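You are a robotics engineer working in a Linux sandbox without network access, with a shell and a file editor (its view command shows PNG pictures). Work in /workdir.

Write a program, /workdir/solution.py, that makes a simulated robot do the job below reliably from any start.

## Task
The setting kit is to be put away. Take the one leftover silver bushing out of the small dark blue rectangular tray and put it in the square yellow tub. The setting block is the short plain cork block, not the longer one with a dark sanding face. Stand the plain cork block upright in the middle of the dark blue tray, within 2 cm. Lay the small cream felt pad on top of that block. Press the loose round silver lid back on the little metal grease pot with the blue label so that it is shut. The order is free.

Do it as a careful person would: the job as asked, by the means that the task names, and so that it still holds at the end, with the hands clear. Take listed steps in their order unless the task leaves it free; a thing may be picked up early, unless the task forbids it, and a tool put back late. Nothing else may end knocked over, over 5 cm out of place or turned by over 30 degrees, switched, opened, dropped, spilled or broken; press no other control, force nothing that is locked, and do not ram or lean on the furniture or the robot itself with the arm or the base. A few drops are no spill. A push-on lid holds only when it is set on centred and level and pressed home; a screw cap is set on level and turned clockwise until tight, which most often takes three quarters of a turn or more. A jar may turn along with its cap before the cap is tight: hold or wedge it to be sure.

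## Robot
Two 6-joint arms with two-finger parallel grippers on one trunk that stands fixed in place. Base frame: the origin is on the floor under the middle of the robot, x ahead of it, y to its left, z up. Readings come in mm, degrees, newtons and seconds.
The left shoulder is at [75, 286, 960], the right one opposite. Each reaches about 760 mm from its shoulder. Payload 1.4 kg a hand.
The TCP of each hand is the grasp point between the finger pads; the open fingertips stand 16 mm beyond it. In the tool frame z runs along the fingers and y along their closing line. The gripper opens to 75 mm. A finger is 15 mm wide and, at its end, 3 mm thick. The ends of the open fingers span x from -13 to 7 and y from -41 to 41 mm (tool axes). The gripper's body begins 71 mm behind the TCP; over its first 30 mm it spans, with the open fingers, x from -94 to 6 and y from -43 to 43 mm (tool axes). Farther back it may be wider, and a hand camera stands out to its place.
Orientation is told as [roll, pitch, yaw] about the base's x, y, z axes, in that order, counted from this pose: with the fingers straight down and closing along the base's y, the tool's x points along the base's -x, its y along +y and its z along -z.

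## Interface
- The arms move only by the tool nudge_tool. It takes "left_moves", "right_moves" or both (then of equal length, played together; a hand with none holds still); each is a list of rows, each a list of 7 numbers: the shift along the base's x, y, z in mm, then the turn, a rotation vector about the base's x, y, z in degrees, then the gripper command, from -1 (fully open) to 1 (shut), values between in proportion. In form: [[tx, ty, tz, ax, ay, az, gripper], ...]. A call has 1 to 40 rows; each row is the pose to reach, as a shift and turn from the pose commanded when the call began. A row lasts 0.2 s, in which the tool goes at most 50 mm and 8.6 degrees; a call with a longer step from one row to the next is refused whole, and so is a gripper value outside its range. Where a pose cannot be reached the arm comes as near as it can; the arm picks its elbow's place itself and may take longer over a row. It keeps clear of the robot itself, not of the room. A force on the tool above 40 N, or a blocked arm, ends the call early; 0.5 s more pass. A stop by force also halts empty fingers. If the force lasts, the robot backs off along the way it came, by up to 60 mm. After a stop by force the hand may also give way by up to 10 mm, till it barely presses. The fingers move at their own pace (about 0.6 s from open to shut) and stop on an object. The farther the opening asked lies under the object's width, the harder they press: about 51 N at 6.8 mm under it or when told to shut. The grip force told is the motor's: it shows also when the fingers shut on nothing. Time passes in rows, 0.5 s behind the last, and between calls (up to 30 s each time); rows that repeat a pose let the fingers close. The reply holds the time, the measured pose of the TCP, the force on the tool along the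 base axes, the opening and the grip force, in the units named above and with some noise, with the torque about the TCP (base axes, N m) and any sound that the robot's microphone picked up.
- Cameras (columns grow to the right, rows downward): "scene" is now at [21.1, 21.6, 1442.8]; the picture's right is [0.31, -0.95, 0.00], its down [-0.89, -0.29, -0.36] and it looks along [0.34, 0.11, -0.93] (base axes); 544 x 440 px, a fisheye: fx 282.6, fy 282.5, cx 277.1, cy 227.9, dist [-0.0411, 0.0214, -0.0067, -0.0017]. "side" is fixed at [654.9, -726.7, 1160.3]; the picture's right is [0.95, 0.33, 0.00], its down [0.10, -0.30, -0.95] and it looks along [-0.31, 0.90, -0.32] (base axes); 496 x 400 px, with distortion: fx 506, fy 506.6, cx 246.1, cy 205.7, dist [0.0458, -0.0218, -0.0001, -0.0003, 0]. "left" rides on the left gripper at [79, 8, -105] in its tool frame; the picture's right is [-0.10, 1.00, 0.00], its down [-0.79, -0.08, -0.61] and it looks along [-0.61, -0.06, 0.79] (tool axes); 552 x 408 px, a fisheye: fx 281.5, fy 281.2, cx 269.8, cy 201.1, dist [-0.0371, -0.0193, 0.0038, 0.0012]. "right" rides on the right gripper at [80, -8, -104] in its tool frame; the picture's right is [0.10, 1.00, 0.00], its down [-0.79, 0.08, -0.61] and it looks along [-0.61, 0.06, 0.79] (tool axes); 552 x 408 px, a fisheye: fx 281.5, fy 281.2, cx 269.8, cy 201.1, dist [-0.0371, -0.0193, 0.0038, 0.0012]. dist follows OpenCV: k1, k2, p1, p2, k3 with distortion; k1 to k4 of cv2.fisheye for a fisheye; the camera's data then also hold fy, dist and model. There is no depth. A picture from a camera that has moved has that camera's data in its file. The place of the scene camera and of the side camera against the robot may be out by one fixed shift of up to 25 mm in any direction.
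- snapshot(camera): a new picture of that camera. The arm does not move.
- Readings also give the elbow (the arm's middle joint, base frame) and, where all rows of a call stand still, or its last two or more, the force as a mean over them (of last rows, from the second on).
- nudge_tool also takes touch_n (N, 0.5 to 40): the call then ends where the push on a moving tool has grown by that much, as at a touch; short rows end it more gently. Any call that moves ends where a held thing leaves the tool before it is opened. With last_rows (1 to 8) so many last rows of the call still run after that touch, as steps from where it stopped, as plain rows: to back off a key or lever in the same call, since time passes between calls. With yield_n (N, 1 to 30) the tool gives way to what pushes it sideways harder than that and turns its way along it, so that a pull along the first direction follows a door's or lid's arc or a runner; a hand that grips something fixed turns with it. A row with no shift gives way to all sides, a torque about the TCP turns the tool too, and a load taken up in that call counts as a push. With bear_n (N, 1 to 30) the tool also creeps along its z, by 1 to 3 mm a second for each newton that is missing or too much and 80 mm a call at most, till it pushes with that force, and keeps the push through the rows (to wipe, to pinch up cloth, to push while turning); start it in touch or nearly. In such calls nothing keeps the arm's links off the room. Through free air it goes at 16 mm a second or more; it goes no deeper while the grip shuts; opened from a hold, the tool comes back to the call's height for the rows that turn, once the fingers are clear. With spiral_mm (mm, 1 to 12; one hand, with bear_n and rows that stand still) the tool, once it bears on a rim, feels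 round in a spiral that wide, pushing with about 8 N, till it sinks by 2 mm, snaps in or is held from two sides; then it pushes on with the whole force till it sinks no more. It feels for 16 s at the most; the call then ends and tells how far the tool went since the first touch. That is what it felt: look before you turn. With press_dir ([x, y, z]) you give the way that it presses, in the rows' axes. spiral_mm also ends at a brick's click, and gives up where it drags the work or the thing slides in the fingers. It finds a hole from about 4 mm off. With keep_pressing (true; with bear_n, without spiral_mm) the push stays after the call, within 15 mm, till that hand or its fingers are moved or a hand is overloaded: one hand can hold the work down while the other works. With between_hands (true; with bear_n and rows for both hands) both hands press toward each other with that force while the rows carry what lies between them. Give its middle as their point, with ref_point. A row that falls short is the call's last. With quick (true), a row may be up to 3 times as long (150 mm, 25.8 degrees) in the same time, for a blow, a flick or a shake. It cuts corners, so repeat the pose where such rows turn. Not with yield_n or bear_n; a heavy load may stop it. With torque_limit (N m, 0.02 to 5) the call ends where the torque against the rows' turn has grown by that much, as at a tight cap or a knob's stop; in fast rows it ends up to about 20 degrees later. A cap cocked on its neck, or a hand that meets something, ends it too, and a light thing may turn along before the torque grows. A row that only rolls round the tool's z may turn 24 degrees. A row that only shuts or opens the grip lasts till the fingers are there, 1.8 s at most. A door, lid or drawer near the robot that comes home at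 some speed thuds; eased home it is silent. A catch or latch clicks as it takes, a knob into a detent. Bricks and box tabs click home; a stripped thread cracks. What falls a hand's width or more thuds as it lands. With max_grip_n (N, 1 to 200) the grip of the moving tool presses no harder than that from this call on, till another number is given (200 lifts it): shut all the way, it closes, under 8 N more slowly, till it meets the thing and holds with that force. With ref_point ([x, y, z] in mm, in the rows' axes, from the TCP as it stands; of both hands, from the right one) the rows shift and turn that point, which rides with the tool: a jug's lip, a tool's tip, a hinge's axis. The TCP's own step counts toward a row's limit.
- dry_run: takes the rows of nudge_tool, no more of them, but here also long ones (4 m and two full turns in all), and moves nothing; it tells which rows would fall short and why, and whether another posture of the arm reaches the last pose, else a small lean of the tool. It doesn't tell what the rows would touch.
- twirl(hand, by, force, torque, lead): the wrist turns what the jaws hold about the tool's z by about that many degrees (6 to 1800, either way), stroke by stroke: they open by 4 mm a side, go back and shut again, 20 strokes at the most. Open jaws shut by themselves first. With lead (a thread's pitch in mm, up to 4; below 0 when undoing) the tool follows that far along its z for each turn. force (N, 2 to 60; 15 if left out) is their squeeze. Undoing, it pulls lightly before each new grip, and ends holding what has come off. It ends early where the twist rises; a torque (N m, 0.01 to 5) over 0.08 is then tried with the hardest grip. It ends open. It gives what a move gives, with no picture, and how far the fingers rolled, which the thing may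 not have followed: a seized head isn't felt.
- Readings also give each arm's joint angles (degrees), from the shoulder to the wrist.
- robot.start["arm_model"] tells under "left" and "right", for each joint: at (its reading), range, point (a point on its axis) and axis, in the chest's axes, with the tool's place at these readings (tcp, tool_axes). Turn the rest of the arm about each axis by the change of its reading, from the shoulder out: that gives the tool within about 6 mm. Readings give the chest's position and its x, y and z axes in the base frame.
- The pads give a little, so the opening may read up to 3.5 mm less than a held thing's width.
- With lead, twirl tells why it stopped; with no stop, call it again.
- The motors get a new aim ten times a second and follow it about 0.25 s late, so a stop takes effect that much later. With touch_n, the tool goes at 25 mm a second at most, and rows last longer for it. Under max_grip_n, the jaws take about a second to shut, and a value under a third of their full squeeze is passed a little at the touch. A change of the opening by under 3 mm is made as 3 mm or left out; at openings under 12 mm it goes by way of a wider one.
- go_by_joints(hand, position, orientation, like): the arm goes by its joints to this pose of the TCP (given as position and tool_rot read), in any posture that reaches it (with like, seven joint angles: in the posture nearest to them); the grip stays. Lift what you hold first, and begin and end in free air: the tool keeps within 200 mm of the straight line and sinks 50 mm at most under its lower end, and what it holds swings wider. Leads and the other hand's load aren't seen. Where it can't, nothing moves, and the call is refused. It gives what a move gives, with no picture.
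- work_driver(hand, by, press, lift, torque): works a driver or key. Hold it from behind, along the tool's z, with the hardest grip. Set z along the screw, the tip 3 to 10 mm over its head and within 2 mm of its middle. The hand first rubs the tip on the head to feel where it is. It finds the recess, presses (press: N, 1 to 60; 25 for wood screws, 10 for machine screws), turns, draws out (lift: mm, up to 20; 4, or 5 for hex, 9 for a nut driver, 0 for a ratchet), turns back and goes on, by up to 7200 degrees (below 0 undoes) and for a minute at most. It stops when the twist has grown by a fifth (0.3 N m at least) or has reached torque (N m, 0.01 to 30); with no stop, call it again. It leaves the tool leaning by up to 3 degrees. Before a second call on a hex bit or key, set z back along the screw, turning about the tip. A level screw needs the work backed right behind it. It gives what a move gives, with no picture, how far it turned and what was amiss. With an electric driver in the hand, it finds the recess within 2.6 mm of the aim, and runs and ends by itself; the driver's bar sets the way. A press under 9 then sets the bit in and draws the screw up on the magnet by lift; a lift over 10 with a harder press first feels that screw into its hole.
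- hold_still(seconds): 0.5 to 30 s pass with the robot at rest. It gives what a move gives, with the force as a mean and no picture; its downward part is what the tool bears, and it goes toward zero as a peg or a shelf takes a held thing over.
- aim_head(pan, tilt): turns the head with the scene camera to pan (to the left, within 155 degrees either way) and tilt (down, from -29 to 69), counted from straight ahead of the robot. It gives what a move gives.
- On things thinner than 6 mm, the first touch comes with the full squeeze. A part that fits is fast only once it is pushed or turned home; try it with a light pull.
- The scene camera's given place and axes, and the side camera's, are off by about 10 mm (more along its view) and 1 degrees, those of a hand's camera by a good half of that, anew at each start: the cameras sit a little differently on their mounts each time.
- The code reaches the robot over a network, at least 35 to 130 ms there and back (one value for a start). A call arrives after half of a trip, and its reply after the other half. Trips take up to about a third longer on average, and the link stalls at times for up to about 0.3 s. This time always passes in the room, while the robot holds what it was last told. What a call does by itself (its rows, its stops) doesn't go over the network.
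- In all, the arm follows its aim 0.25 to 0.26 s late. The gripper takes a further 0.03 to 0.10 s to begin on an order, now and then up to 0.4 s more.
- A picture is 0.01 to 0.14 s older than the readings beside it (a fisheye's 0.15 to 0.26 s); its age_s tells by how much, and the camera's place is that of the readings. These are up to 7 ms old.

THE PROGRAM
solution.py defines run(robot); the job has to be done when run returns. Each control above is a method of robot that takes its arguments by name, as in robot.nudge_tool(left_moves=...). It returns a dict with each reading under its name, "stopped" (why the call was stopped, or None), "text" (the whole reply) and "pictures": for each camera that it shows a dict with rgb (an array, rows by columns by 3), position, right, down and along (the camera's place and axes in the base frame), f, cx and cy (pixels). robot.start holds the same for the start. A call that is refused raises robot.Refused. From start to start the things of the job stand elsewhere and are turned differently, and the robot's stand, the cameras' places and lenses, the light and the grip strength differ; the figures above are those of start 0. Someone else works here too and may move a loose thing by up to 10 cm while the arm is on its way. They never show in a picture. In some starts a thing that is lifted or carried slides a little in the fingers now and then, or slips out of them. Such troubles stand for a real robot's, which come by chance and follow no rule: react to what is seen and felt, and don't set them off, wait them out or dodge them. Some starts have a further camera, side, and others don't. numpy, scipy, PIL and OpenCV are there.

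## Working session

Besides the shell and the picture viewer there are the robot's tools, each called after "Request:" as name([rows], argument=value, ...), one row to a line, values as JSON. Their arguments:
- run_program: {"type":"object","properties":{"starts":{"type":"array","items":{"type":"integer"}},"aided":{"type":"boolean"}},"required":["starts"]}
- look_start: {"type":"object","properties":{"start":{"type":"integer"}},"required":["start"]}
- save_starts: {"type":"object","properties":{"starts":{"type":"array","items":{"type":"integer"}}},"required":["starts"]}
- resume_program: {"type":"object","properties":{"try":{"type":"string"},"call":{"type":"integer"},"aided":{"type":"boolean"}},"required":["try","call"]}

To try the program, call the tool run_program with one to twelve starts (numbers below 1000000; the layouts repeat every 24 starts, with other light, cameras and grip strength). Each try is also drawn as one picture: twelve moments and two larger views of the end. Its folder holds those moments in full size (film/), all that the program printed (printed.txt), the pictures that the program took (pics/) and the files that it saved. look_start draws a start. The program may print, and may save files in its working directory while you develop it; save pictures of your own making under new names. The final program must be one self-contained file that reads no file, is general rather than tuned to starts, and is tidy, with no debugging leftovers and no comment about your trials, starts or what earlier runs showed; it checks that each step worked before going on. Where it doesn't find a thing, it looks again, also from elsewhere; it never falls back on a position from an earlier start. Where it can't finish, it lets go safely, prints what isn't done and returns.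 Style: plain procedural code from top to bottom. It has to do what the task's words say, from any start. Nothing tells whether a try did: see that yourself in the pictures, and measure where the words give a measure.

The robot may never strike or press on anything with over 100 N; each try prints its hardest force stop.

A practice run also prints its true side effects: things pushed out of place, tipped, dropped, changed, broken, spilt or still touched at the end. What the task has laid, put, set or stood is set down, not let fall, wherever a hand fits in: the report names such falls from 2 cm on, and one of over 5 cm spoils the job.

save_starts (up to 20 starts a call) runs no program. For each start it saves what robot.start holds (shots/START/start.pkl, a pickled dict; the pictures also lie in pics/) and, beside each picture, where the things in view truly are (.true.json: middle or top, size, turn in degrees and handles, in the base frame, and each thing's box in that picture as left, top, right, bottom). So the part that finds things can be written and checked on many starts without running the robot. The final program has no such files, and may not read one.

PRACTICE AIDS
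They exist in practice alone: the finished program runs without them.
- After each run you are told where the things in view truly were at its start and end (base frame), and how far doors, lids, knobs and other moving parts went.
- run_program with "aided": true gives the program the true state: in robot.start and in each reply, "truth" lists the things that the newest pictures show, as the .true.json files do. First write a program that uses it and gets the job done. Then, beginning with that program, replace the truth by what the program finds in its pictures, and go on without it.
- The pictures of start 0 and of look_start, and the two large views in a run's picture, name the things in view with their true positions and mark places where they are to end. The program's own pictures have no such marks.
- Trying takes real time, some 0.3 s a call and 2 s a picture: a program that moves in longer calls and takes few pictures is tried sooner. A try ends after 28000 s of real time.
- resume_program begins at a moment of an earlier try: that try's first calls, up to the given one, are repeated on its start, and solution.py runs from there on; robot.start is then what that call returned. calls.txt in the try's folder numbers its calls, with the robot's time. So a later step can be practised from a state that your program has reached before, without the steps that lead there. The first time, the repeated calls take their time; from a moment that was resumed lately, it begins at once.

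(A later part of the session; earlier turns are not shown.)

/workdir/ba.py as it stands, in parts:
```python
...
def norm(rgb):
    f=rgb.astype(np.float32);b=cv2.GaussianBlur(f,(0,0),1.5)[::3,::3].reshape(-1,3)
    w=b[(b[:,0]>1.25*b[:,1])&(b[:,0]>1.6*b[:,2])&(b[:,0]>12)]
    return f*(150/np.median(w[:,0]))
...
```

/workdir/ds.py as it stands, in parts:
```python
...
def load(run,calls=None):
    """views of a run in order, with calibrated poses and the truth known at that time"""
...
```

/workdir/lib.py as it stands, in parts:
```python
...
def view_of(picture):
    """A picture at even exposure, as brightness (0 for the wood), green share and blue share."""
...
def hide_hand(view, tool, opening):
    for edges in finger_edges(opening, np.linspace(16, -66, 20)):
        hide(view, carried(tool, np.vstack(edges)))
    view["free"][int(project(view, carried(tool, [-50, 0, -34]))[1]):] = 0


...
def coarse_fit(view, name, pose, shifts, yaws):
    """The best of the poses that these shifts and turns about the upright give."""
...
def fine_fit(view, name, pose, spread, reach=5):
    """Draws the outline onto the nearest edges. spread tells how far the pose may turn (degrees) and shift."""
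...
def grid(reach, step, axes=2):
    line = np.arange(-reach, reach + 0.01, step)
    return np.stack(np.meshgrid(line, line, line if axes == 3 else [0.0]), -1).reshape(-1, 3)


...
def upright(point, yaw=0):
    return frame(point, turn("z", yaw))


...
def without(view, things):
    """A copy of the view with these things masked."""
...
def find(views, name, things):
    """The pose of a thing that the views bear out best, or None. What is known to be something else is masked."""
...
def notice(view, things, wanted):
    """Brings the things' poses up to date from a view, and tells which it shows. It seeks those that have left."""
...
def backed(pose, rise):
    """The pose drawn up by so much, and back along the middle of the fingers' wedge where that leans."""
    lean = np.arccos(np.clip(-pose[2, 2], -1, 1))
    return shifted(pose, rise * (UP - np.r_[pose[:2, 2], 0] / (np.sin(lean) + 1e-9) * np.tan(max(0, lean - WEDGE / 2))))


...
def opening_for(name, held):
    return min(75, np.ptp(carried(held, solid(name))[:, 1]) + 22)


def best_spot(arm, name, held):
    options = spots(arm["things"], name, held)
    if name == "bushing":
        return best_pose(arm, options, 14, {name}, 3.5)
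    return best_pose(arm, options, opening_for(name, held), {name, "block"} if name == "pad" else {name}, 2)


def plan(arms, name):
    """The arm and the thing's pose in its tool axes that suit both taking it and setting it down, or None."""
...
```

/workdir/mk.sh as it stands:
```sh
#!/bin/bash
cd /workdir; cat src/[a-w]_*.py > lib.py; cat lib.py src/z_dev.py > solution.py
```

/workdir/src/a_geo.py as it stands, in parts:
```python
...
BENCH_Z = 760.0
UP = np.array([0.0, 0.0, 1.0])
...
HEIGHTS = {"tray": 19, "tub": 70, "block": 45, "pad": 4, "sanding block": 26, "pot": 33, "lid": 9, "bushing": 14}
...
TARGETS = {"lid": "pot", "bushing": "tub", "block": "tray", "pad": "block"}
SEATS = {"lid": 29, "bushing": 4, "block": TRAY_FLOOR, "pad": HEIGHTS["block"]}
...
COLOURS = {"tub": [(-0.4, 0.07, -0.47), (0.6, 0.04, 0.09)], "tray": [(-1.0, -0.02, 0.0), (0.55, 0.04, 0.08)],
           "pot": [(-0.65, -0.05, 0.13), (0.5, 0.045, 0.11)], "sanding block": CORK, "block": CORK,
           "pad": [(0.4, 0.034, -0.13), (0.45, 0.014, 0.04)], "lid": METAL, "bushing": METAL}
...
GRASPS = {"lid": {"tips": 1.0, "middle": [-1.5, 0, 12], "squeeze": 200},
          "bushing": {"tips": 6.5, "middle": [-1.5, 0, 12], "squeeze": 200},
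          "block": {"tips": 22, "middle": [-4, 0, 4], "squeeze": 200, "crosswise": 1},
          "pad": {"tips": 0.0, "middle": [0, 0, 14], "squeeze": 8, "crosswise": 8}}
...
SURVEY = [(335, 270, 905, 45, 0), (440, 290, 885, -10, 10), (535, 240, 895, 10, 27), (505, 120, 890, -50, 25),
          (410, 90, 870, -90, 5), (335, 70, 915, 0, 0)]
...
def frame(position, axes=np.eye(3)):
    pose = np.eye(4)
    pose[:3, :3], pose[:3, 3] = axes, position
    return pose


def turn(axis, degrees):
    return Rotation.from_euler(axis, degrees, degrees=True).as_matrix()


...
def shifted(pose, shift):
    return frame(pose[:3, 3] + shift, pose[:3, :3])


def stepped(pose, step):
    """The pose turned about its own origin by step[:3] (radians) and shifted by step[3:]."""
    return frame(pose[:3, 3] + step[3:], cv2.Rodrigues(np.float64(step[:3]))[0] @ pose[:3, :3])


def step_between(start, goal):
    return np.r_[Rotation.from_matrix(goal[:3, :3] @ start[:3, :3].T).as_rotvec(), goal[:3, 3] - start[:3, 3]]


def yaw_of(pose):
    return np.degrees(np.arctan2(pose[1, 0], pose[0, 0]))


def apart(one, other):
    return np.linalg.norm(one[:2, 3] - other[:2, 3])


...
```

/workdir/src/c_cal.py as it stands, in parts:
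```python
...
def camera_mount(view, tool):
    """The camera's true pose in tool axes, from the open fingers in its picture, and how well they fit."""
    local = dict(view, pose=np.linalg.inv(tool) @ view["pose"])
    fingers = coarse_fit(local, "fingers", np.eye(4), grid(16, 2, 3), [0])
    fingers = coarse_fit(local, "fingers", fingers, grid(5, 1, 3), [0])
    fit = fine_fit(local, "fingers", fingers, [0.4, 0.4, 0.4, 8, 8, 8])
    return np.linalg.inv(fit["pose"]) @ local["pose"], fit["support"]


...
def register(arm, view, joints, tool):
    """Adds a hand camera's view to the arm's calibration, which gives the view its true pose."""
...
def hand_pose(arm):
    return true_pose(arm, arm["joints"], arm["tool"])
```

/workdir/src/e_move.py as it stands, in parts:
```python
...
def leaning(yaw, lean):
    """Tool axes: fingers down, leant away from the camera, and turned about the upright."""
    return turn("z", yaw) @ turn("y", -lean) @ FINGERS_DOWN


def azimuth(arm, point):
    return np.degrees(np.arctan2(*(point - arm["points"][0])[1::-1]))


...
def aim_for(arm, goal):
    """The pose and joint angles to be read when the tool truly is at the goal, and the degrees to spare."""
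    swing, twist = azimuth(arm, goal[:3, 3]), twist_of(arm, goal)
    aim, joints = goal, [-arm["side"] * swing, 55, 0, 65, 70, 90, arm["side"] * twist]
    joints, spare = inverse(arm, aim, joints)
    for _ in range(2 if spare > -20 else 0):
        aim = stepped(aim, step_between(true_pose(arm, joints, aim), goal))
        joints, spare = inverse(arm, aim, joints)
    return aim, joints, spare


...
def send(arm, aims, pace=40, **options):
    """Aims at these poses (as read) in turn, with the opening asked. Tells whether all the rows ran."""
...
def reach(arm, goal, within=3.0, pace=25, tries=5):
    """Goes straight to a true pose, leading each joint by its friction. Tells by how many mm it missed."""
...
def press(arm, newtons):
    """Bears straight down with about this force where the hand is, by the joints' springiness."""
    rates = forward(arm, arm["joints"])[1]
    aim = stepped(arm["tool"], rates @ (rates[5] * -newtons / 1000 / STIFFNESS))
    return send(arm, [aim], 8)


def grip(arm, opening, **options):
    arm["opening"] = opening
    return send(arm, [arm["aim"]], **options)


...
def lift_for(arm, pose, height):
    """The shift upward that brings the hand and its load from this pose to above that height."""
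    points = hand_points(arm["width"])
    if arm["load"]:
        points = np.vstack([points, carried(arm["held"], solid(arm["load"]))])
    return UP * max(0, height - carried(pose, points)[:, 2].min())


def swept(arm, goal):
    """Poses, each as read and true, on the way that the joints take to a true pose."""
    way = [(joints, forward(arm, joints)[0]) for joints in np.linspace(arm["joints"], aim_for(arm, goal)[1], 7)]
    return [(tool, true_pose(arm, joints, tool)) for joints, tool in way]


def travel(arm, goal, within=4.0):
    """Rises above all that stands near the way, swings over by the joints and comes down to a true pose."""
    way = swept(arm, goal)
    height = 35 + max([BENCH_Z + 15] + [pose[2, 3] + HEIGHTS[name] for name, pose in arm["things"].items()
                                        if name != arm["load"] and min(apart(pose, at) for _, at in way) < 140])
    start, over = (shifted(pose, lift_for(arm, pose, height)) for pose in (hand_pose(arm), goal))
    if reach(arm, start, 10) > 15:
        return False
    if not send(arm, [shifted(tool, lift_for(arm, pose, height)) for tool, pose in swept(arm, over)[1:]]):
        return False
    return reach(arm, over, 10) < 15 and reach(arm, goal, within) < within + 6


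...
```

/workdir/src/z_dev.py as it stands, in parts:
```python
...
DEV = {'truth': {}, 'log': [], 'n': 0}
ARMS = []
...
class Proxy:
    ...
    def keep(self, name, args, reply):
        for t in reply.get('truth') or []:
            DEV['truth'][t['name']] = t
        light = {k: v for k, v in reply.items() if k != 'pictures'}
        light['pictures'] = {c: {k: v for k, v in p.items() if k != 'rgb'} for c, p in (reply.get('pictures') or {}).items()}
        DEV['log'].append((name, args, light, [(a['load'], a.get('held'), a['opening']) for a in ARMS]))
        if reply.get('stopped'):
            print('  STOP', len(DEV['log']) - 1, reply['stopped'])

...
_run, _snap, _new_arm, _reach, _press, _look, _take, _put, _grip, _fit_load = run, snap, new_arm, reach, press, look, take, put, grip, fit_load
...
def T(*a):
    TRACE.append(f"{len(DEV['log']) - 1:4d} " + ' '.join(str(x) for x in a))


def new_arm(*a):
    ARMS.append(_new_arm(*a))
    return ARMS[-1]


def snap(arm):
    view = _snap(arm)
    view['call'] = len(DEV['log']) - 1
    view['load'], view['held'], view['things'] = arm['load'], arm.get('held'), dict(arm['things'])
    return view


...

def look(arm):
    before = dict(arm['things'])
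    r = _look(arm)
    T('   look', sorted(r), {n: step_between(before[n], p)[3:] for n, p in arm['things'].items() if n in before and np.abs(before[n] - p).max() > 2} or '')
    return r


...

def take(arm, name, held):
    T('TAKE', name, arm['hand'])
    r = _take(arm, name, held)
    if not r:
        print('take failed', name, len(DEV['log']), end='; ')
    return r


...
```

```bash
cd /workdir && export OMP_NUM_THREADS=1; cat > src/f_look.py <<'E'
# ---------------------------------------------------------------- looking

def snap(arm):
    view = view_of(arm["robot"].snapshot(camera=arm["hand"])["pictures"][arm["hand"]])
    view.update(hand=arm["hand"], tool=arm["tool"], joints=arm["joints"], width=arm["width"])
    return view


def place_view(arm, view):
    """Masks the hand in a view and gives the view its true pose."""
    hide_hand(view, view["pose"] @ np.linalg.inv(arm["mount"]), view["width"])
    register(arm, view, view["joints"], view["tool"])


def fit_load(arm, view):
    """The load's pose in tool axes: it can slide between the fingers and turn about their closing line."""
    local = dict(view, pose=arm["mount"])
    held = coarse_fit(local, arm["load"], arm["held"], grid(6, 1)[:, [0, 2, 1]], [0])
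    return fine_fit(local, arm["load"], held, [0.3, 8, 0.3, 4, 0.5, 4])


def look(arm, *wanted):
    view = snap(arm)
    place_view(arm, view)
    if arm["load"]:
        fit_load(arm, view)
        view = without(view, {arm["load"]: hand_pose(arm) @ arm["held"]})
    return notice(view, arm["things"], wanted)


def survey_poses(arm):
    return [frame([x, y * arm["side"], z], leaning(yaw * arm["side"], lean)) for x, y, z, yaw, lean in SURVEY]


def survey(arm):
    """Views of the arm's side of the bench from several postures, which also calibrate the arm."""
    views = [snap(arm) for pose in survey_poses(arm) if travel(arm, pose, 15)]
    mounts = [camera_mount(view, view["tool"]) for view in views]
    arm["mount"] = stepped(mounts[0], np.median([step_between(mounts[0], mount) for mount in mounts], axis=0))
    for view in views:
        place_view(arm, view)
    return views


def look_round(arm, name, place):
    """Looks for a thing from above this place and from all round it. Tells whether it was found."""
    swing = azimuth(arm, place)
    for twist, ahead, aside in ((0, 0, 0), (55, 40, 0), (-55, 40, 0), (0, -80, 0), (0, 30, 110), (0, 30, -110), (0, 120, 0)):
        point = [*place[:2], 875] + turn("z", swing) @ [ahead, aside, 0]
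        poses = [frame(point, leaning(swing + twist, lean)) for lean in (10, 25, 40)]
        pose = next((pose for pose in poses if aim_for(arm, shifted(pose, 20 * UP))[2] > 5), None)
        if pose is not None and travel(arm, shifted(pose, lift_for(arm, pose, 855)), 10) and name in look(arm, name):
            return True
    return False


def locate(arms, name):
    """Makes sure that a thing's pose is known, if need be by looking over the whole bench with these arms."""
    things = arms[0]["things"]
    if name == "bushing" and name not in things and locate(arms, "tray"):
        place = things["tray"][:3, 3]
        look_round(min(arms, key=lambda arm: np.linalg.norm(place - arm["points"][0])), name, place)
    for arm in arms:
        for pose in survey_poses(arm):
            if name not in things and travel(arm, shifted(pose, lift_for(arm, pose, 860)), 15):
                look(arm, name)
    return name in things


E
cat > src/h_job.py <<'E'
# ---------------------------------------------------------------- taking and setting down

def stayed(arm, name, planned):
    """Tells whether a thing shows about where it was when the move was planned. If it doesn't show, seeks it."""
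    things = arm["things"]
    if name not in look(arm, name):
        if not look_round(arm, name, planned[:3, 3]):
            del things[name]
        return False
    step = step_between(planned, things[name])
    return np.linalg.norm(step[3:]) < 15 and np.linalg.norm(step[:3]) < 0.2


def holding(arm):
    return arm["width"] > arm["grasp width"] - 3


def let_go(arm, opening):
    """Opens the fingers and draws the hand back up, clear of what it held."""
    grip(arm, opening, max_grip_n=200)
    arm["load"] = None
    goal = backed(hand_pose(arm), 65)
    return any(reach(arm, goal, 8, pace, 3) < 15 for pace in (15, 8, 8))


def take(arm, name, held):
    """Picks a thing up, checking on the way down that it is still there. Tells whether the fingers shut on it."""
    things, planned = arm["things"], arm["things"][name]
    clear, opening = HEIGHTS[name] - GRASPS[name]["tips"], opening_for(name, held)

    def grasp(rise):
        return shifted(things[name] @ np.linalg.inv(held), rise * UP)

    arm["opening"] = opening
    if not travel(arm, grasp(60)) or not stayed(arm, name, planned):
        return False
    if reach(arm, grasp(clear + 9), 2) > 6 or not stayed(arm, name, planned):
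        return False
    if reach(arm, grasp(clear + 4), 2, 8) > 5 or reach(arm, grasp(0), 1.0, 6, 4) > 5:
        return False
    if name == "pad":
        press(arm, 4)
        press(arm, 2)
    grip(arm, 0, max_grip_n=GRASPS[name]["squeeze"])
    if not 4 < arm["width"] < opening - 12:
        let_go(arm, opening)
        return False
    arm.update({"load": name, "held": np.linalg.inv(hand_pose(arm)) @ things.pop(name),
                "taken at": hand_pose(arm), "grasp width": arm["width"]})
    look(arm)
    reach(arm, shifted(hand_pose(arm), 30 * UP), 8, 12)
    look(arm)
    return True


def seat_lid(arm, goal):
    """Lowers the lid onto the pot and presses till it snaps home."""
    reach(arm, shifted(goal, 6 * UP), 0.7, 4, 8)
    reach(arm, shifted(goal, 1 * UP), 0.7, 3, 2)
    for force in (3, 6, 9, 12, 15, 18, 21):
        press(arm, force)
        if "snap" in arm["reply"]["text"]:
            break
    snapped = "snap" in arm["reply"]["text"]
    press(arm, 1)
    return snapped


def set_down(arm, goal):
    reach(arm, shifted(goal, -UP), 1.5, 6, 3)
    press(arm, 4)
    press(arm, 1)


def release(arm):
    """Lets the load go where it is, and looks where it has come to rest."""
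    name, pose = arm["load"], hand_pose(arm) @ arm["held"]
    let_go(arm, 14 if name == "bushing" else opening_for(name, arm["held"]))
    return name, pose


def put(arm, name):
    """Carries the load to its place and sets it down there. Tells whether it did."""
    things, target = arm["things"], TARGETS[name]
    planned, spot = things[target], best_spot(arm, name, arm["held"])[1]

    def goal(rise):
        pose = things[target] @ np.linalg.inv(planned) @ spot
        return backed(pose, rise) if name == "bushing" else shifted(pose, rise * UP)

    if spot is None or not travel(arm, goal({"bushing": 75, "pad": 60}.get(name, 40))):
        return False
    if not holding(arm) or not stayed(arm, target, planned):
        return False
    if reach(arm, goal(50 if name == "bushing" else 15), 2, 12) > 6 or not holding(arm):
        return False
    look(arm)
    if apart(planned, things[target]) > 15:
        return False
    if name == "lid":
        if not seat_lid(arm, goal(0)):
            return False
    elif name == "bushing":
        reach(arm, goal(15), 3, 8, 3)
        reach(arm, goal(0), 3, 8, 3)
    else:
        set_down(arm, goal(0))
    look(arm)
    name, pose = release(arm)
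    if name != "bushing":
        things[name] = upright([*pose[:2, 3], things[target][2, 3] + SEATS[name]], yaw_of(pose))
        stayed(arm, name, things[name])
    return True


def give_up_load(arm):
    """Puts the load back where it was taken, or looks where it has fallen."""
    name, things = arm["load"], arm["things"]
    if holding(arm) and travel(arm, shifted(arm["taken at"], 30 * UP)):
        set_down(arm, arm["taken at"])
    place = hand_pose(arm)[:3, 3]
    release(arm)
    look_round(arm, name, place)


def attempt(arms, name):
    """One try at taking a thing and putting it in its place."""
    choice = plan(arms, name) if locate(arms, TARGETS[name]) and locate(arms, name) else None
    if choice is None or not take(choice[0], name, choice[1]):
        return False
    arm = choice[0]
    for _ in range(4):
        if holding(arm) and locate([arm], TARGETS[name]) and put(arm, name):
            return True
    give_up_load(arm)
    return False


def run(robot):
    things = {}
    arms = [new_arm(robot, hand, things) for hand in ("right", "left")]
    arms[0]["other"], arms[1]["other"] = arms[1], arms[0]
    views = survey(arms[0]) + survey(arms[1])
    for name in COLOURS:
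        pose = find(views, name, things)
        if pose is not None:
            things[name] = pose
    for name in ("lid", "bushing", "block", "pad"):
        if not any(attempt(arms, name) for _ in range(6)):
            print("not done:", name)
    for arm in arms:
        park(arm)


E
python3 - <<'E'
p='/workdir/src/e_move.py';s=open(p).read()
a=s.index('def travel(')
s=s[:a]+'''def swing(arm, goal, within):
    """Rises above all that stands near the way, swings over by the joints and comes down to a true pose."""
    way = swept(arm, goal)
    height = 35 + max([BENCH_Z + 15] + [pose[2, 3] + HEIGHTS[name] for name, pose in arm["things"].items()
                                        if min(apart(pose, at) for _, at in way) < 140])
    start, over = (shifted(pose, lift_for(arm, pose, height)) for pose in (hand_pose(arm), goal))
    if reach(arm, start, 10) > 15:
        return False
    if not send(arm, [shifted(tool, lift_for(arm, pose, height)) for tool, pose in swept(arm, over)[1:]]):
        return False
    return reach(arm, over, 10) < 15 and reach(arm, goal, within) < within + 6


def park(arm):
    """Takes the hand out of the way, to the near corner on its own side."""
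    rest = frame([270, 410 * arm["side"], 940], leaning(25 * arm["side"], 0))
    return apart(hand_pose(arm), rest) < 40 or swing(arm, rest, 15) or swing(arm, rest, 15)


def travel(arm, goal, within=4.0):
    return park(arm["other"]) and swing(arm, goal, within)


'''
open(p,'w').write(s)
p='/workdir/src/f_look.py';s=open(p).read()
s=s.replace("    swing = azimuth","    heading = azimuth").replace('turn("z", swing)','turn("z", heading)').replace("swing + twist","heading + twist")
open(p,'w').write(s)
p='/workdir/src/e_move.py';s=open(p).read()
s=s.replace("swing, twist = azimuth","heading, twist = azimuth").replace('* swing, 55','* heading, 55')
open(p,'w').write(s)
p='/workdir/src/c_cal.py';s=open(p).read()
s=s.replace('''from the open fingers in its picture, and how well they fit."""''','''from the open fingers in its picture."""''').replace('''@ local["pose"], fit["support"]''','''@ local["pose"]''')
open(p,'w').write(s)
p='/workdir/src/z_dev.py';s=open(p).read()
s=s.replace("def look(arm):","def look(arm, *w):").replace("_look(arm)\n","_look(arm, *w)\n").replace("T('   look', sorted(r)","T('   look', w, sorted(r)")
s=s.replace("view['load'], view['held']","view['load'], view['held']")
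s=s.replace("def take(arm, name, held):","""_look_round = look_round


def look_round(arm, name, place):
    T('ROUND', name, place)
    r = _look_round(arm, name, place)
    print('round', name, r, len(DEV['log']), end='; ')
    return r


def take(arm, name, held):""")
s=s.replace("(a['load'], a.get('held'), a['opening']) for a in ARMS","(a['load'], a.get('held'), a['opening']) for a in ARMS[::-1]")
open(p,'w').write(s)
E
./mk.sh; python3 -c "import solution"; cat > chk.py <<'E'
import sys,glob,pickle,numpy as np
for run in sorted(glob.glob(f'runs/{sys.argv[1]}_*')):
    L=pickle.load(open(run+'/log.pkl','rb'))['log'];T={};ev=[]
    for i,l in enumerate(L):
        for t in l[2].get('truth') or []: T[t['name']]=t
        if l[2].get('stopped'): ev.append(f"{i}:{l[2]['stopped'][14:75]}")
    print(run,*ev)
E
```

```text
(no output)
```

Request:
run_program(starts=[11,13,14,15,16,17,18,19,20,21,22,23], aided=true)

```text
start 11: the program ran to its end; ended at 439 s after 149 calls; force stops 0; side effects: none; picture: runs/011_start11/film.png
truly, at the start (base frame, mm): tuner bushing middle [347.0, -78.0, 775.0], turned -140.0 degrees; parts tub middle [551.0, -216.0, 795.0], turned 59.0 degrees; plain cork block middle [424.0, -188.0, 782.0], turned 53.0 degrees; bit tray middle [339.0, -87.0, 769.0], turned 158.0 degrees; felt pad middle [405.0, -271.0, 762.0], turned 47.0 degrees; grease pot middle [306.0, 30.0, 776.0], turned -147.0 degrees; lid middle [420.0, 130.0, 765.0], turned -90.0 degrees; guitar pick middle [583.0, 334.0, 761.0], turned -40.0 degrees; guitar pick middle [581.0, 208.0, 761.0], turned 60.0 degrees; guitar pick middle [609.0, 278.0, 761.0], turned 10.0 degrees; guitar pick middle [598.0, 391.0, 761.0], turned -90.0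 degrees
truly, at the end (base frame, mm): tuner bushing middle [556.0, -219.0, 769.0], turned 45.0 degrees; parts tub middle [551.0, -216.0, 795.0], turned 59.0 degrees; plain cork block middle [339.0, -86.0, 790.0], turned 76.0 degrees; bit tray middle [339.0, -87.0, 769.0], turned 158.0 degrees; felt pad middle [341.0, -85.0, 815.0], turned -10.0 degrees; grease pot middle [307.0, 30.0, 776.0], turned -149.0 degrees; guitar pick middle [583.0, 334.0, 761.0], turned -40.0 degrees; guitar pick middle [598.0, 391.0, 761.0], turned -90.0 degrees; sanding block middle [620.0, -430.0, 773.0], turned -20.0 degrees; guitar pick middle [609.0, 278.0, 761.0], turned 10.0 degrees; lid middle [307.0, 30.0, 792.0], turned -105.0 degrees; guitar pick middle [581.0, 208.0, 761.0], turned 60.0 degrees; cross screwdriver middle [600.0, -660.0, 775.0], turned -82.0 degrees
truly, parts that move: guitar bass knob turns from 0 (shut) to 300 (open) degrees: 300 at the start, 300 to 300 on the way, 300 at the end
round bushing True 70; take failed bushing 70; calls 150 pictures 45 cpu 164 snap 1

start 13: the program ran to its end; ended at 439 s after 164 calls; force stops 0; side effects: none; picture: runs/011_start13/film.png
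truly, at the start (base frame, mm): tuner bushing middle [519.0, -115.0, 775.0], turned 63.0 degrees; parts tub middle [630.0, -182.0, 795.0], turned -69.0 degrees; plain cork block middle [404.0, -303.0, 782.0], turned 48.0 degrees; bit tray middle [523.0, -103.0, 769.0], turned 1.0 degrees; felt pad middle [498.0, -194.0, 762.0], turned -24.0 degrees; grease pot middle [541.0, 148.0, 776.0], turned -7.0 degrees; lid middle [470.0, 180.0, 765.0], turned -90.0 degrees
truly, at the end (base frame, mm): tuner bushing middle [651.0, -174.0, 781.0], turned -9.0 degrees; parts tub middle [630.0, -183.0, 795.0], turned -69.0 degrees; plain cork block middle [525.0, -101.0, 790.0], turned 92.0 degrees; bit tray middle [523.0, -103.0, 769.0], turned 1.0 degrees; felt pad middle [526.0, -101.0, 815.0], turned 11.0 degrees; grease pot middle [553.0, 203.0, 776.0], turned -1.0 degrees; lid middle [553.0, 203.0, 792.0], turned -90.0 degrees; guitar pick middle [633.0, 384.0, 761.0], turned -40.0 degrees; guitar pick middle [648.0, 441.0, 761.0], turned -90.0 degrees; guitar pick middle [631.0, 258.0, 761.0], turned 60.0 degrees; sanding block middle [670.0, -380.0, 773.0], turned -20.0 degrees; guitar pick middle [659.0, 328.0, 761.0], turned 10.0 degrees
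truly, parts that move: amp volume knob turns from 0 (shut) to 300 (open) degrees: 0 at the start, 0 to 0 on the way, 0 at the end; amp tone knob turns from 0 (shut) to 300 (open) degrees: 150 at the start, 150 to 150 on the way, 150 at the end
put failed lid 46; calls 165 pictures 44 cpu 170 snap 1

start 14: the program ran to its end; ended at 429 s after 157 calls; force stops 0; side effects: none; picture: runs/011_start14/film.png
truly, at the start (base frame, mm): tuner bushing middle [358.0, -43.0, 775.0], turned -93.0 degrees; parts tub middle [602.0, -165.0, 795.0], turned -39.0 degrees; plain cork block middle [340.0, -284.0, 782.0], turned -98.0 degrees; bit tray middle [360.0, -55.0, 769.0], turned -155.0 degrees; felt pad middle [479.0, -43.0, 762.0], turned -141.0 degrees; grease pot middle [334.0, 63.0, 776.0], turned 49.0 degrees; lid middle [420.0, 180.0, 765.0], turned -90.0 degrees; sanding block middle [620.0, -380.0, 773.0], turned -20.0 degrees; guitar pick middle [581.0, 258.0, 761.0], turned 60.0 degrees
truly, at the end (base frame, mm): tuner bushing middle [623.0, -172.0, 769.0], turned -172.0 degrees; parts tub middle [602.0, -165.0, 795.0], turned -39.0 degrees; plain cork block middle [366.0, -56.0, 790.0], turned -64.0 degrees; bit tray middle [366.0, -56.0, 769.0], turned -154.0 degrees; felt pad middle [366.0, -58.0, 815.0], turned -149.0 degrees; grease pot middle [333.0, 62.0, 776.0], turned 49.0 degrees; guitar pick middle [583.0, 384.0, 761.0], turned -40.0 degrees; guitar pick middle [581.0, 258.0, 761.0], turned 60.0 degrees; sanding block middle [620.0, -380.0, 773.0], turned -20.0 degrees; guitar pick middle [609.0, 328.0, 761.0], turned 10.0 degrees; lid middle [333.0, 62.0, 792.0], turned -121.0 degrees; cross screwdriver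 middle [600.0, -610.0, 775.0], turned -82.0 degrees; guitar jack plug middle [680.0, 378.0, 767.0], turned 177.0 degrees
truly, parts that move: amp tone knob turns from 0 (shut) to 300 (open) degrees: 150 at the start, 150 to 150 on the way, 150 at the end; amp volume knob turns from 0 (shut) to 300 (open) degrees: 0 at the start, 0 to 0 on the way, 0 at the end
take failed pad 119; take failed pad 123; calls 158 pictures 45 cpu 168 snap 1

start 15: the simulator could not run this start; take another

start 16: the program ran to its end; ended at 465 s after 145 calls; force stops 0; side effects: none; picture: runs/011_start16/film.png
truly, at the start (base frame, mm): tuner bushing middle [300.0, 27.0, 775.0], turned -164.0 degrees; parts tub middle [567.0, -163.0, 795.0], turned 152.0 degrees; plain cork block middle [348.0, -158.0, 782.0], turned -8.0 degrees; bit tray middle [289.0, 22.0, 769.0], turned 134.0 degrees; felt pad middle [416.0, -157.0, 762.0], turned 179.0 degrees; grease pot middle [512.0, 60.0, 776.0], turned -72.0 degrees; lid middle [420.0, 230.0, 765.0], turned -90.0 degrees; sanding block middle [620.0, -330.0, 773.0], turned -20.0 degrees
truly, at the end (base frame, mm): tuner bushing middle [573.0, -168.0, 769.0], turned 51.0 degrees; parts tub middle [567.0, -163.0, 795.0], turned 152.0 degrees; plain cork block middle [348.0, -158.0, 782.0], turned -7.0 degrees; bit tray middle [289.0, 22.0, 769.0], turned 134.0 degrees; felt pad middle [350.0, -158.0, 807.0], turned -92.0 degrees; grease pot middle [512.0, 60.0, 776.0], turned -72.0 degrees; cross screwdriver middle [600.0, -560.0, 775.0], turned -82.0 degrees; sanding block middle [620.0, -330.0, 773.0], turned -20.0 degrees; flat screwdriver middle [655.0, -560.0, 775.0], turned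 -86.0 degrees; guitar jack plug middle [680.0, 428.0, 767.0], turned 177.0 degrees
round bushing True 67; take failed bushing 71; take failed block 97; take failed block 101; take failed block 105; take failed block 109; take failed block 112; take failed block 116; not done: block
calls 146 pictures 44 cpu 174 snap 1

start 17: the program ran to its end; ended at 397 s after 143 calls; force stops 0; side effects: none; picture: runs/011_start17/film.png
truly, at the start (base frame, mm): tuner bushing middle [413.0, -104.0, 775.0], turned -117.0 degrees; parts tub middle [542.0, -207.0, 795.0], turned -101.0 degrees; plain cork block middle [395.0, -288.0, 782.0], turned -162.0 degrees; bit tray middle [409.0, -116.0, 769.0], turned -179.0 degrees; felt pad middle [361.0, -208.0, 762.0], turned -58.0 degrees; grease pot middle [481.0, 160.0, 776.0], turned -167.0 degrees; lid middle [420.0, 180.0, 765.0], turned -90.0 degrees; guitar pick middle [581.0, 258.0, 761.0], turned 60.0 degrees; guitar pick middle [583.0, 384.0, 761.0], turned -40.0 degrees; guitar pick middle [609.0, 328.0, 761.0], turned 10.0 degrees; guitar pick middle [598.0, 441.0, 761.0], turned -90.0 degrees; sanding block middle [620.0, -380.0, 773.0], turned -20.0 degrees
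truly, at the end (base frame, mm): tuner bushing middle [550.0, -203.0, 769.0], turned 122.0 degrees; parts tub middle [542.0, -207.0, 795.0], turned -101.0 degrees; plain cork block middle [408.0, -115.0, 790.0], turned -89.0 degrees; bit tray middle [409.0, -116.0, 769.0], turned -179.0 degrees; felt pad middle [407.0, -115.0, 815.0], turned 8.0 degrees; grease pot middle [481.0, 159.0, 776.0], turned -167.0 degrees; lid middle [481.0, 159.0, 792.0], turned -90.0 degrees; guitar pick middle [583.0, 384.0, 761.0], turned -40.0 degrees; guitar pick middle [598.0, 441.0, 761.0], turned -90.0 degrees; sanding block middle [620.0, -380.0, 773.0], turned -20.0 degrees; guitar pick middle [581.0, 258.0, 761.0], turned 60.0 degrees; guitar pick middle [609.0, 328.0, 761.0], turned 10.0 degrees; cross screwdriver middle [600.0, -610.0, 775.0], turned -82.0 degrees; guitar jack plug middle [680.0, 378.0, 767.0], turned 177.0 degrees
calls 144 pictures 43 cpu 170 snap 1

start 18: the simulator could not run this start; take another

start 19: the simulator could not run this start; take another

start 20: the program did not end by itself; ended at 214 s after 90 calls; force stops 0; side effects: bushing is still touched; picture: runs/011_start20/film.png
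truly, at the start (base frame, mm): tuner bushing middle [523.0, -86.0, 775.0], turned 76.0 degrees; parts tub middle [564.0, -222.0, 795.0], turned 39.0 degrees; plain cork block middle [366.0, -293.0, 782.0], turned -119.0 degrees; bit tray middle [524.0, -73.0, 769.0], turned 14.0 degrees; felt pad middle [541.0, -348.0, 762.0], turned 46.0 degrees; grease pot middle [486.0, 76.0, 776.0], turned -7.0 degrees; lid middle [470.0, 130.0, 765.0], turned -90.0 degrees; guitar pick middle [633.0, 334.0, 761.0], turned -40.0 degrees; guitar pick middle [631.0, 208.0, 761.0], turned 60.0 degrees; sanding block middle [670.0, -430.0, 773.0], turned -20.0 degrees; guitar pick middle [659.0, 278.0, 761.0], turned 10.0 degrees; guitar pick middle [648.0, 391.0, 761.0], turned -90.0 degrees
truly, at the end (base frame, mm): tuner bushing middle [559.0, -227.0, 793.0], turned 43.0 degrees; parts tub middle [564.0, -222.0, 795.0], turned 39.0 degrees; plain cork block middle [366.0, -293.0, 782.0], turned -119.0 degrees; bit tray middle [524.0, -74.0, 769.0], turned 14.0 degrees; felt pad middle [541.0, -348.0, 762.0], turned 46.0 degrees; grease pot middle [487.0, 75.0, 776.0], turned -8.0 degrees; rosewood blank middle [770.0, -300.0, 763.0], turned -87.0 degrees; sanding block middle [670.0, -430.0, 773.0], turned -20.0 degrees; buffing cloth middle [703.0, -22.0, 763.0], its own corners [[596.0, 74.0, 763.0], [604.0, -122.0, 763.0], [803.0, -115.0, 763.0], [795.0, 82.0, 763.0]], 100% lying open; lid middle [487.0, 75.0, 792.0], turned -75.0 degrees; hex key middle [880.0, -160.0, 762.0], turned -80.0 degrees; brass control plate middle [810.0, -500.0, 761.0], turned -70.0 degrees; brass slide middle [880.0, -430.0, 790.0], turned -90.0 degrees; guitar pick middle [633.0, 334.0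, 761.0], turned -40.0 degrees; guitar pick middle [648.0, 391.0, 761.0], turned -90.0 degrees; cross screwdriver middle [650.0, -660.0, 775.0], turned -82.0 degrees
truly, parts that move: guitar bass knob turns from 0 (shut) to 300 (open) degrees: 300 at the start, 300 to 300 on the way, 300 at the end

start 21: the simulator could not run this start; take another

start 22: the program ran to its end; ended at 422 s after 148 calls; force stops 0; side effects: none; picture: runs/011_start22/film.png
truly, at the start (base frame, mm): tuner bushing middle [411.0, -52.0, 775.0], turned 153.0 degrees; parts tub middle [657.0, -210.0, 795.0], turned 179.0 degrees; plain cork block middle [539.0, -364.0, 782.0], turned -168.0 degrees; bit tray middle [399.0, -48.0, 769.0], turned 91.0 degrees; felt pad middle [497.0, -243.0, 762.0], turned -169.0 degrees; grease pot middle [509.0, 52.0, 776.0], turned 133.0 degrees; lid middle [470.0, 130.0, 765.0], turned -90.0 degrees; guitar pick middle [633.0, 334.0, 761.0], turned -40.0 degrees; guitar pick middle [631.0, 208.0, 761.0], turned 60.0 degrees; guitar pick middle [659.0, 278.0, 761.0], turned 10.0 degrees; guitar pick middle [648.0, 391.0, 761.0], turned -90.0 degrees
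truly, at the end (base frame, mm): tuner bushing middle [672.0, -227.0, 769.0], turned -142.0 degrees; parts tub middle [657.0, -210.0, 795.0], turned 179.0 degrees; plain cork block middle [400.0, -48.0, 790.0], turned -179.0 degrees; bit tray middle [399.0, -48.0, 769.0], turned 91.0 degrees; felt pad middle [398.0, -44.0, 815.0], turned -82.0 degrees; grease pot middle [509.0, 52.0, 776.0], turned 133.0 degrees; guitar pick middle [633.0, 334.0, 761.0], turned -40.0 degrees; guitar pick middle [648.0, 391.0, 761.0], turned -90.0 degrees; sanding block middle [670.0, -430.0, 773.0], turned -20.0 degrees; guitar pick middle [659.0, 278.0, 761.0], turned 10.0 degrees; guitar pick middle [631.0, 208.0, 761.0], turned 60.0 degrees
truly, parts that move: guitar bass knob turns from 0 (shut) to 300 (open) degrees: 300 at the start, 300 to 300 on the way, 300 at the end; amp tone knob turns from 0 (shut) to 300 (open) degrees: 150 at the start, 150 to 150 on the way, 150 at the end; amp volume knob turns from 0 (shut) to 300 (open) degrees: 0 at the start, 0 to 0 on the way, 0 at the end; amp gain knob turns from 0 (shut) to 300 (open) degrees: 90 at the start, 90 to 90 on the way, 90 at the end
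calls 149 pictures 43 cpu 155 snap 1

start 23: the program ran to its end; ended at 435 s after 153 calls; force stops 0; side effects: none; picture: runs/011_start23/film.png
truly, at the start (base frame, mm): tuner bushing middle [296.0, -52.0, 775.0], turned -112.0 degrees; parts tub middle [600.0, -256.0, 795.0], turned -174.0 degrees; plain cork block middle [409.0, -76.0, 782.0], turned -86.0 degrees; bit tray middle [293.0, -64.0, 769.0], turned -174.0 degrees; felt pad middle [450.0, -241.0, 762.0], turned -66.0 degrees; grease pot middle [297.0, 138.0, 776.0], turned -127.0 degrees; lid middle [420.0, 180.0, 765.0], turned -90.0 degrees
truly, at the end (base frame, mm): tuner bushing middle [599.0, -256.0, 771.0], turned 165.0 degrees; parts tub middle [600.0, -256.0, 795.0], turned -174.0 degrees; plain cork block middle [294.0, -62.0, 790.0], turned -86.0 degrees; bit tray middle [293.0, -64.0, 769.0], turned -174.0 degrees; felt pad middle [289.0, -63.0, 815.0], turned 5.0 degrees; grease pot middle [296.0, 138.0, 776.0], turned -127.0 degrees; lid middle [296.0, 138.0, 792.0], turned -105.0 degrees; guitar pick middle [583.0, 384.0, 761.0], turned -40.0 degrees; guitar pick middle [598.0, 441.0, 761.0], turned -90.0 degrees; sanding block middle [620.0, -380.0, 773.0], turned -20.0 degrees; guitar pick middle [581.0, 258.0, 761.0], turned 60.0 degrees; guitar pick middle [609.0, 328.0, 761.0], turned 10.0 degrees; cross screwdriver middle [600.0, -610.0, 775.0], turned -82.0 degrees; guitar jack plug middle [680.0, 378.0, 767.0], turned 177.0 degrees
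round bushing True 65; take failed block 97; calls 154 pictures 45 cpu 159 snap 1
```

```bash
cd /workdir; ls; ls runs | tail -30; wc -l src/*.py; cat mk.sh
```

```text
ba.py
calls.py
chk.py
chk1.py
crops.py
ds.py
exp1.py
feat1.py
fing.pkl
fing.py
fitm.py
geo.py
kin.py
lib.py
mk.sh
mont.py
pics
prep.py
rect1.py
runs
shots
show.py
solution.py
src
start0
stats1.py
stiff.py
t_cal.py
t_col.py
t_crop.py
t_det.py
t_det2.py
t_find.py
t_gauge.py
t_lag.py
t_lag2.py
t_like.py
t_mount.py
t_plan.py
t_shape.py
t_stiff.py
t_wb.py
tools_truth.py
truecams.pkl
003_start0
004_start12
004_start15
004_start2
007_start0
008_start1
008_start12
008_start3
008_start6
009_start3
010_start10
010_start12
010_start3
010_start4
010_start5
010_start7
010_start8
010_start9
011_start11
011_start13
011_start14
011_start15
011_start16
011_start17
011_start18
011_start19
011_start20
011_start21
011_start22
011_start23
  146 src/a_geo.py
  146 src/b_see.py
  169 src/c_cal.py
  127 src/d_find.py
  164 src/e_move.py
   69 src/f_look.py
   92 src/g_plan.py
  154 src/h_job.py
  138 src/z_dev.py
 1205 total
#!/bin/bash
cd /workdir; cat src/[a-w]_*.py > lib.py; cat lib.py src/z_dev.py > solution.py
```

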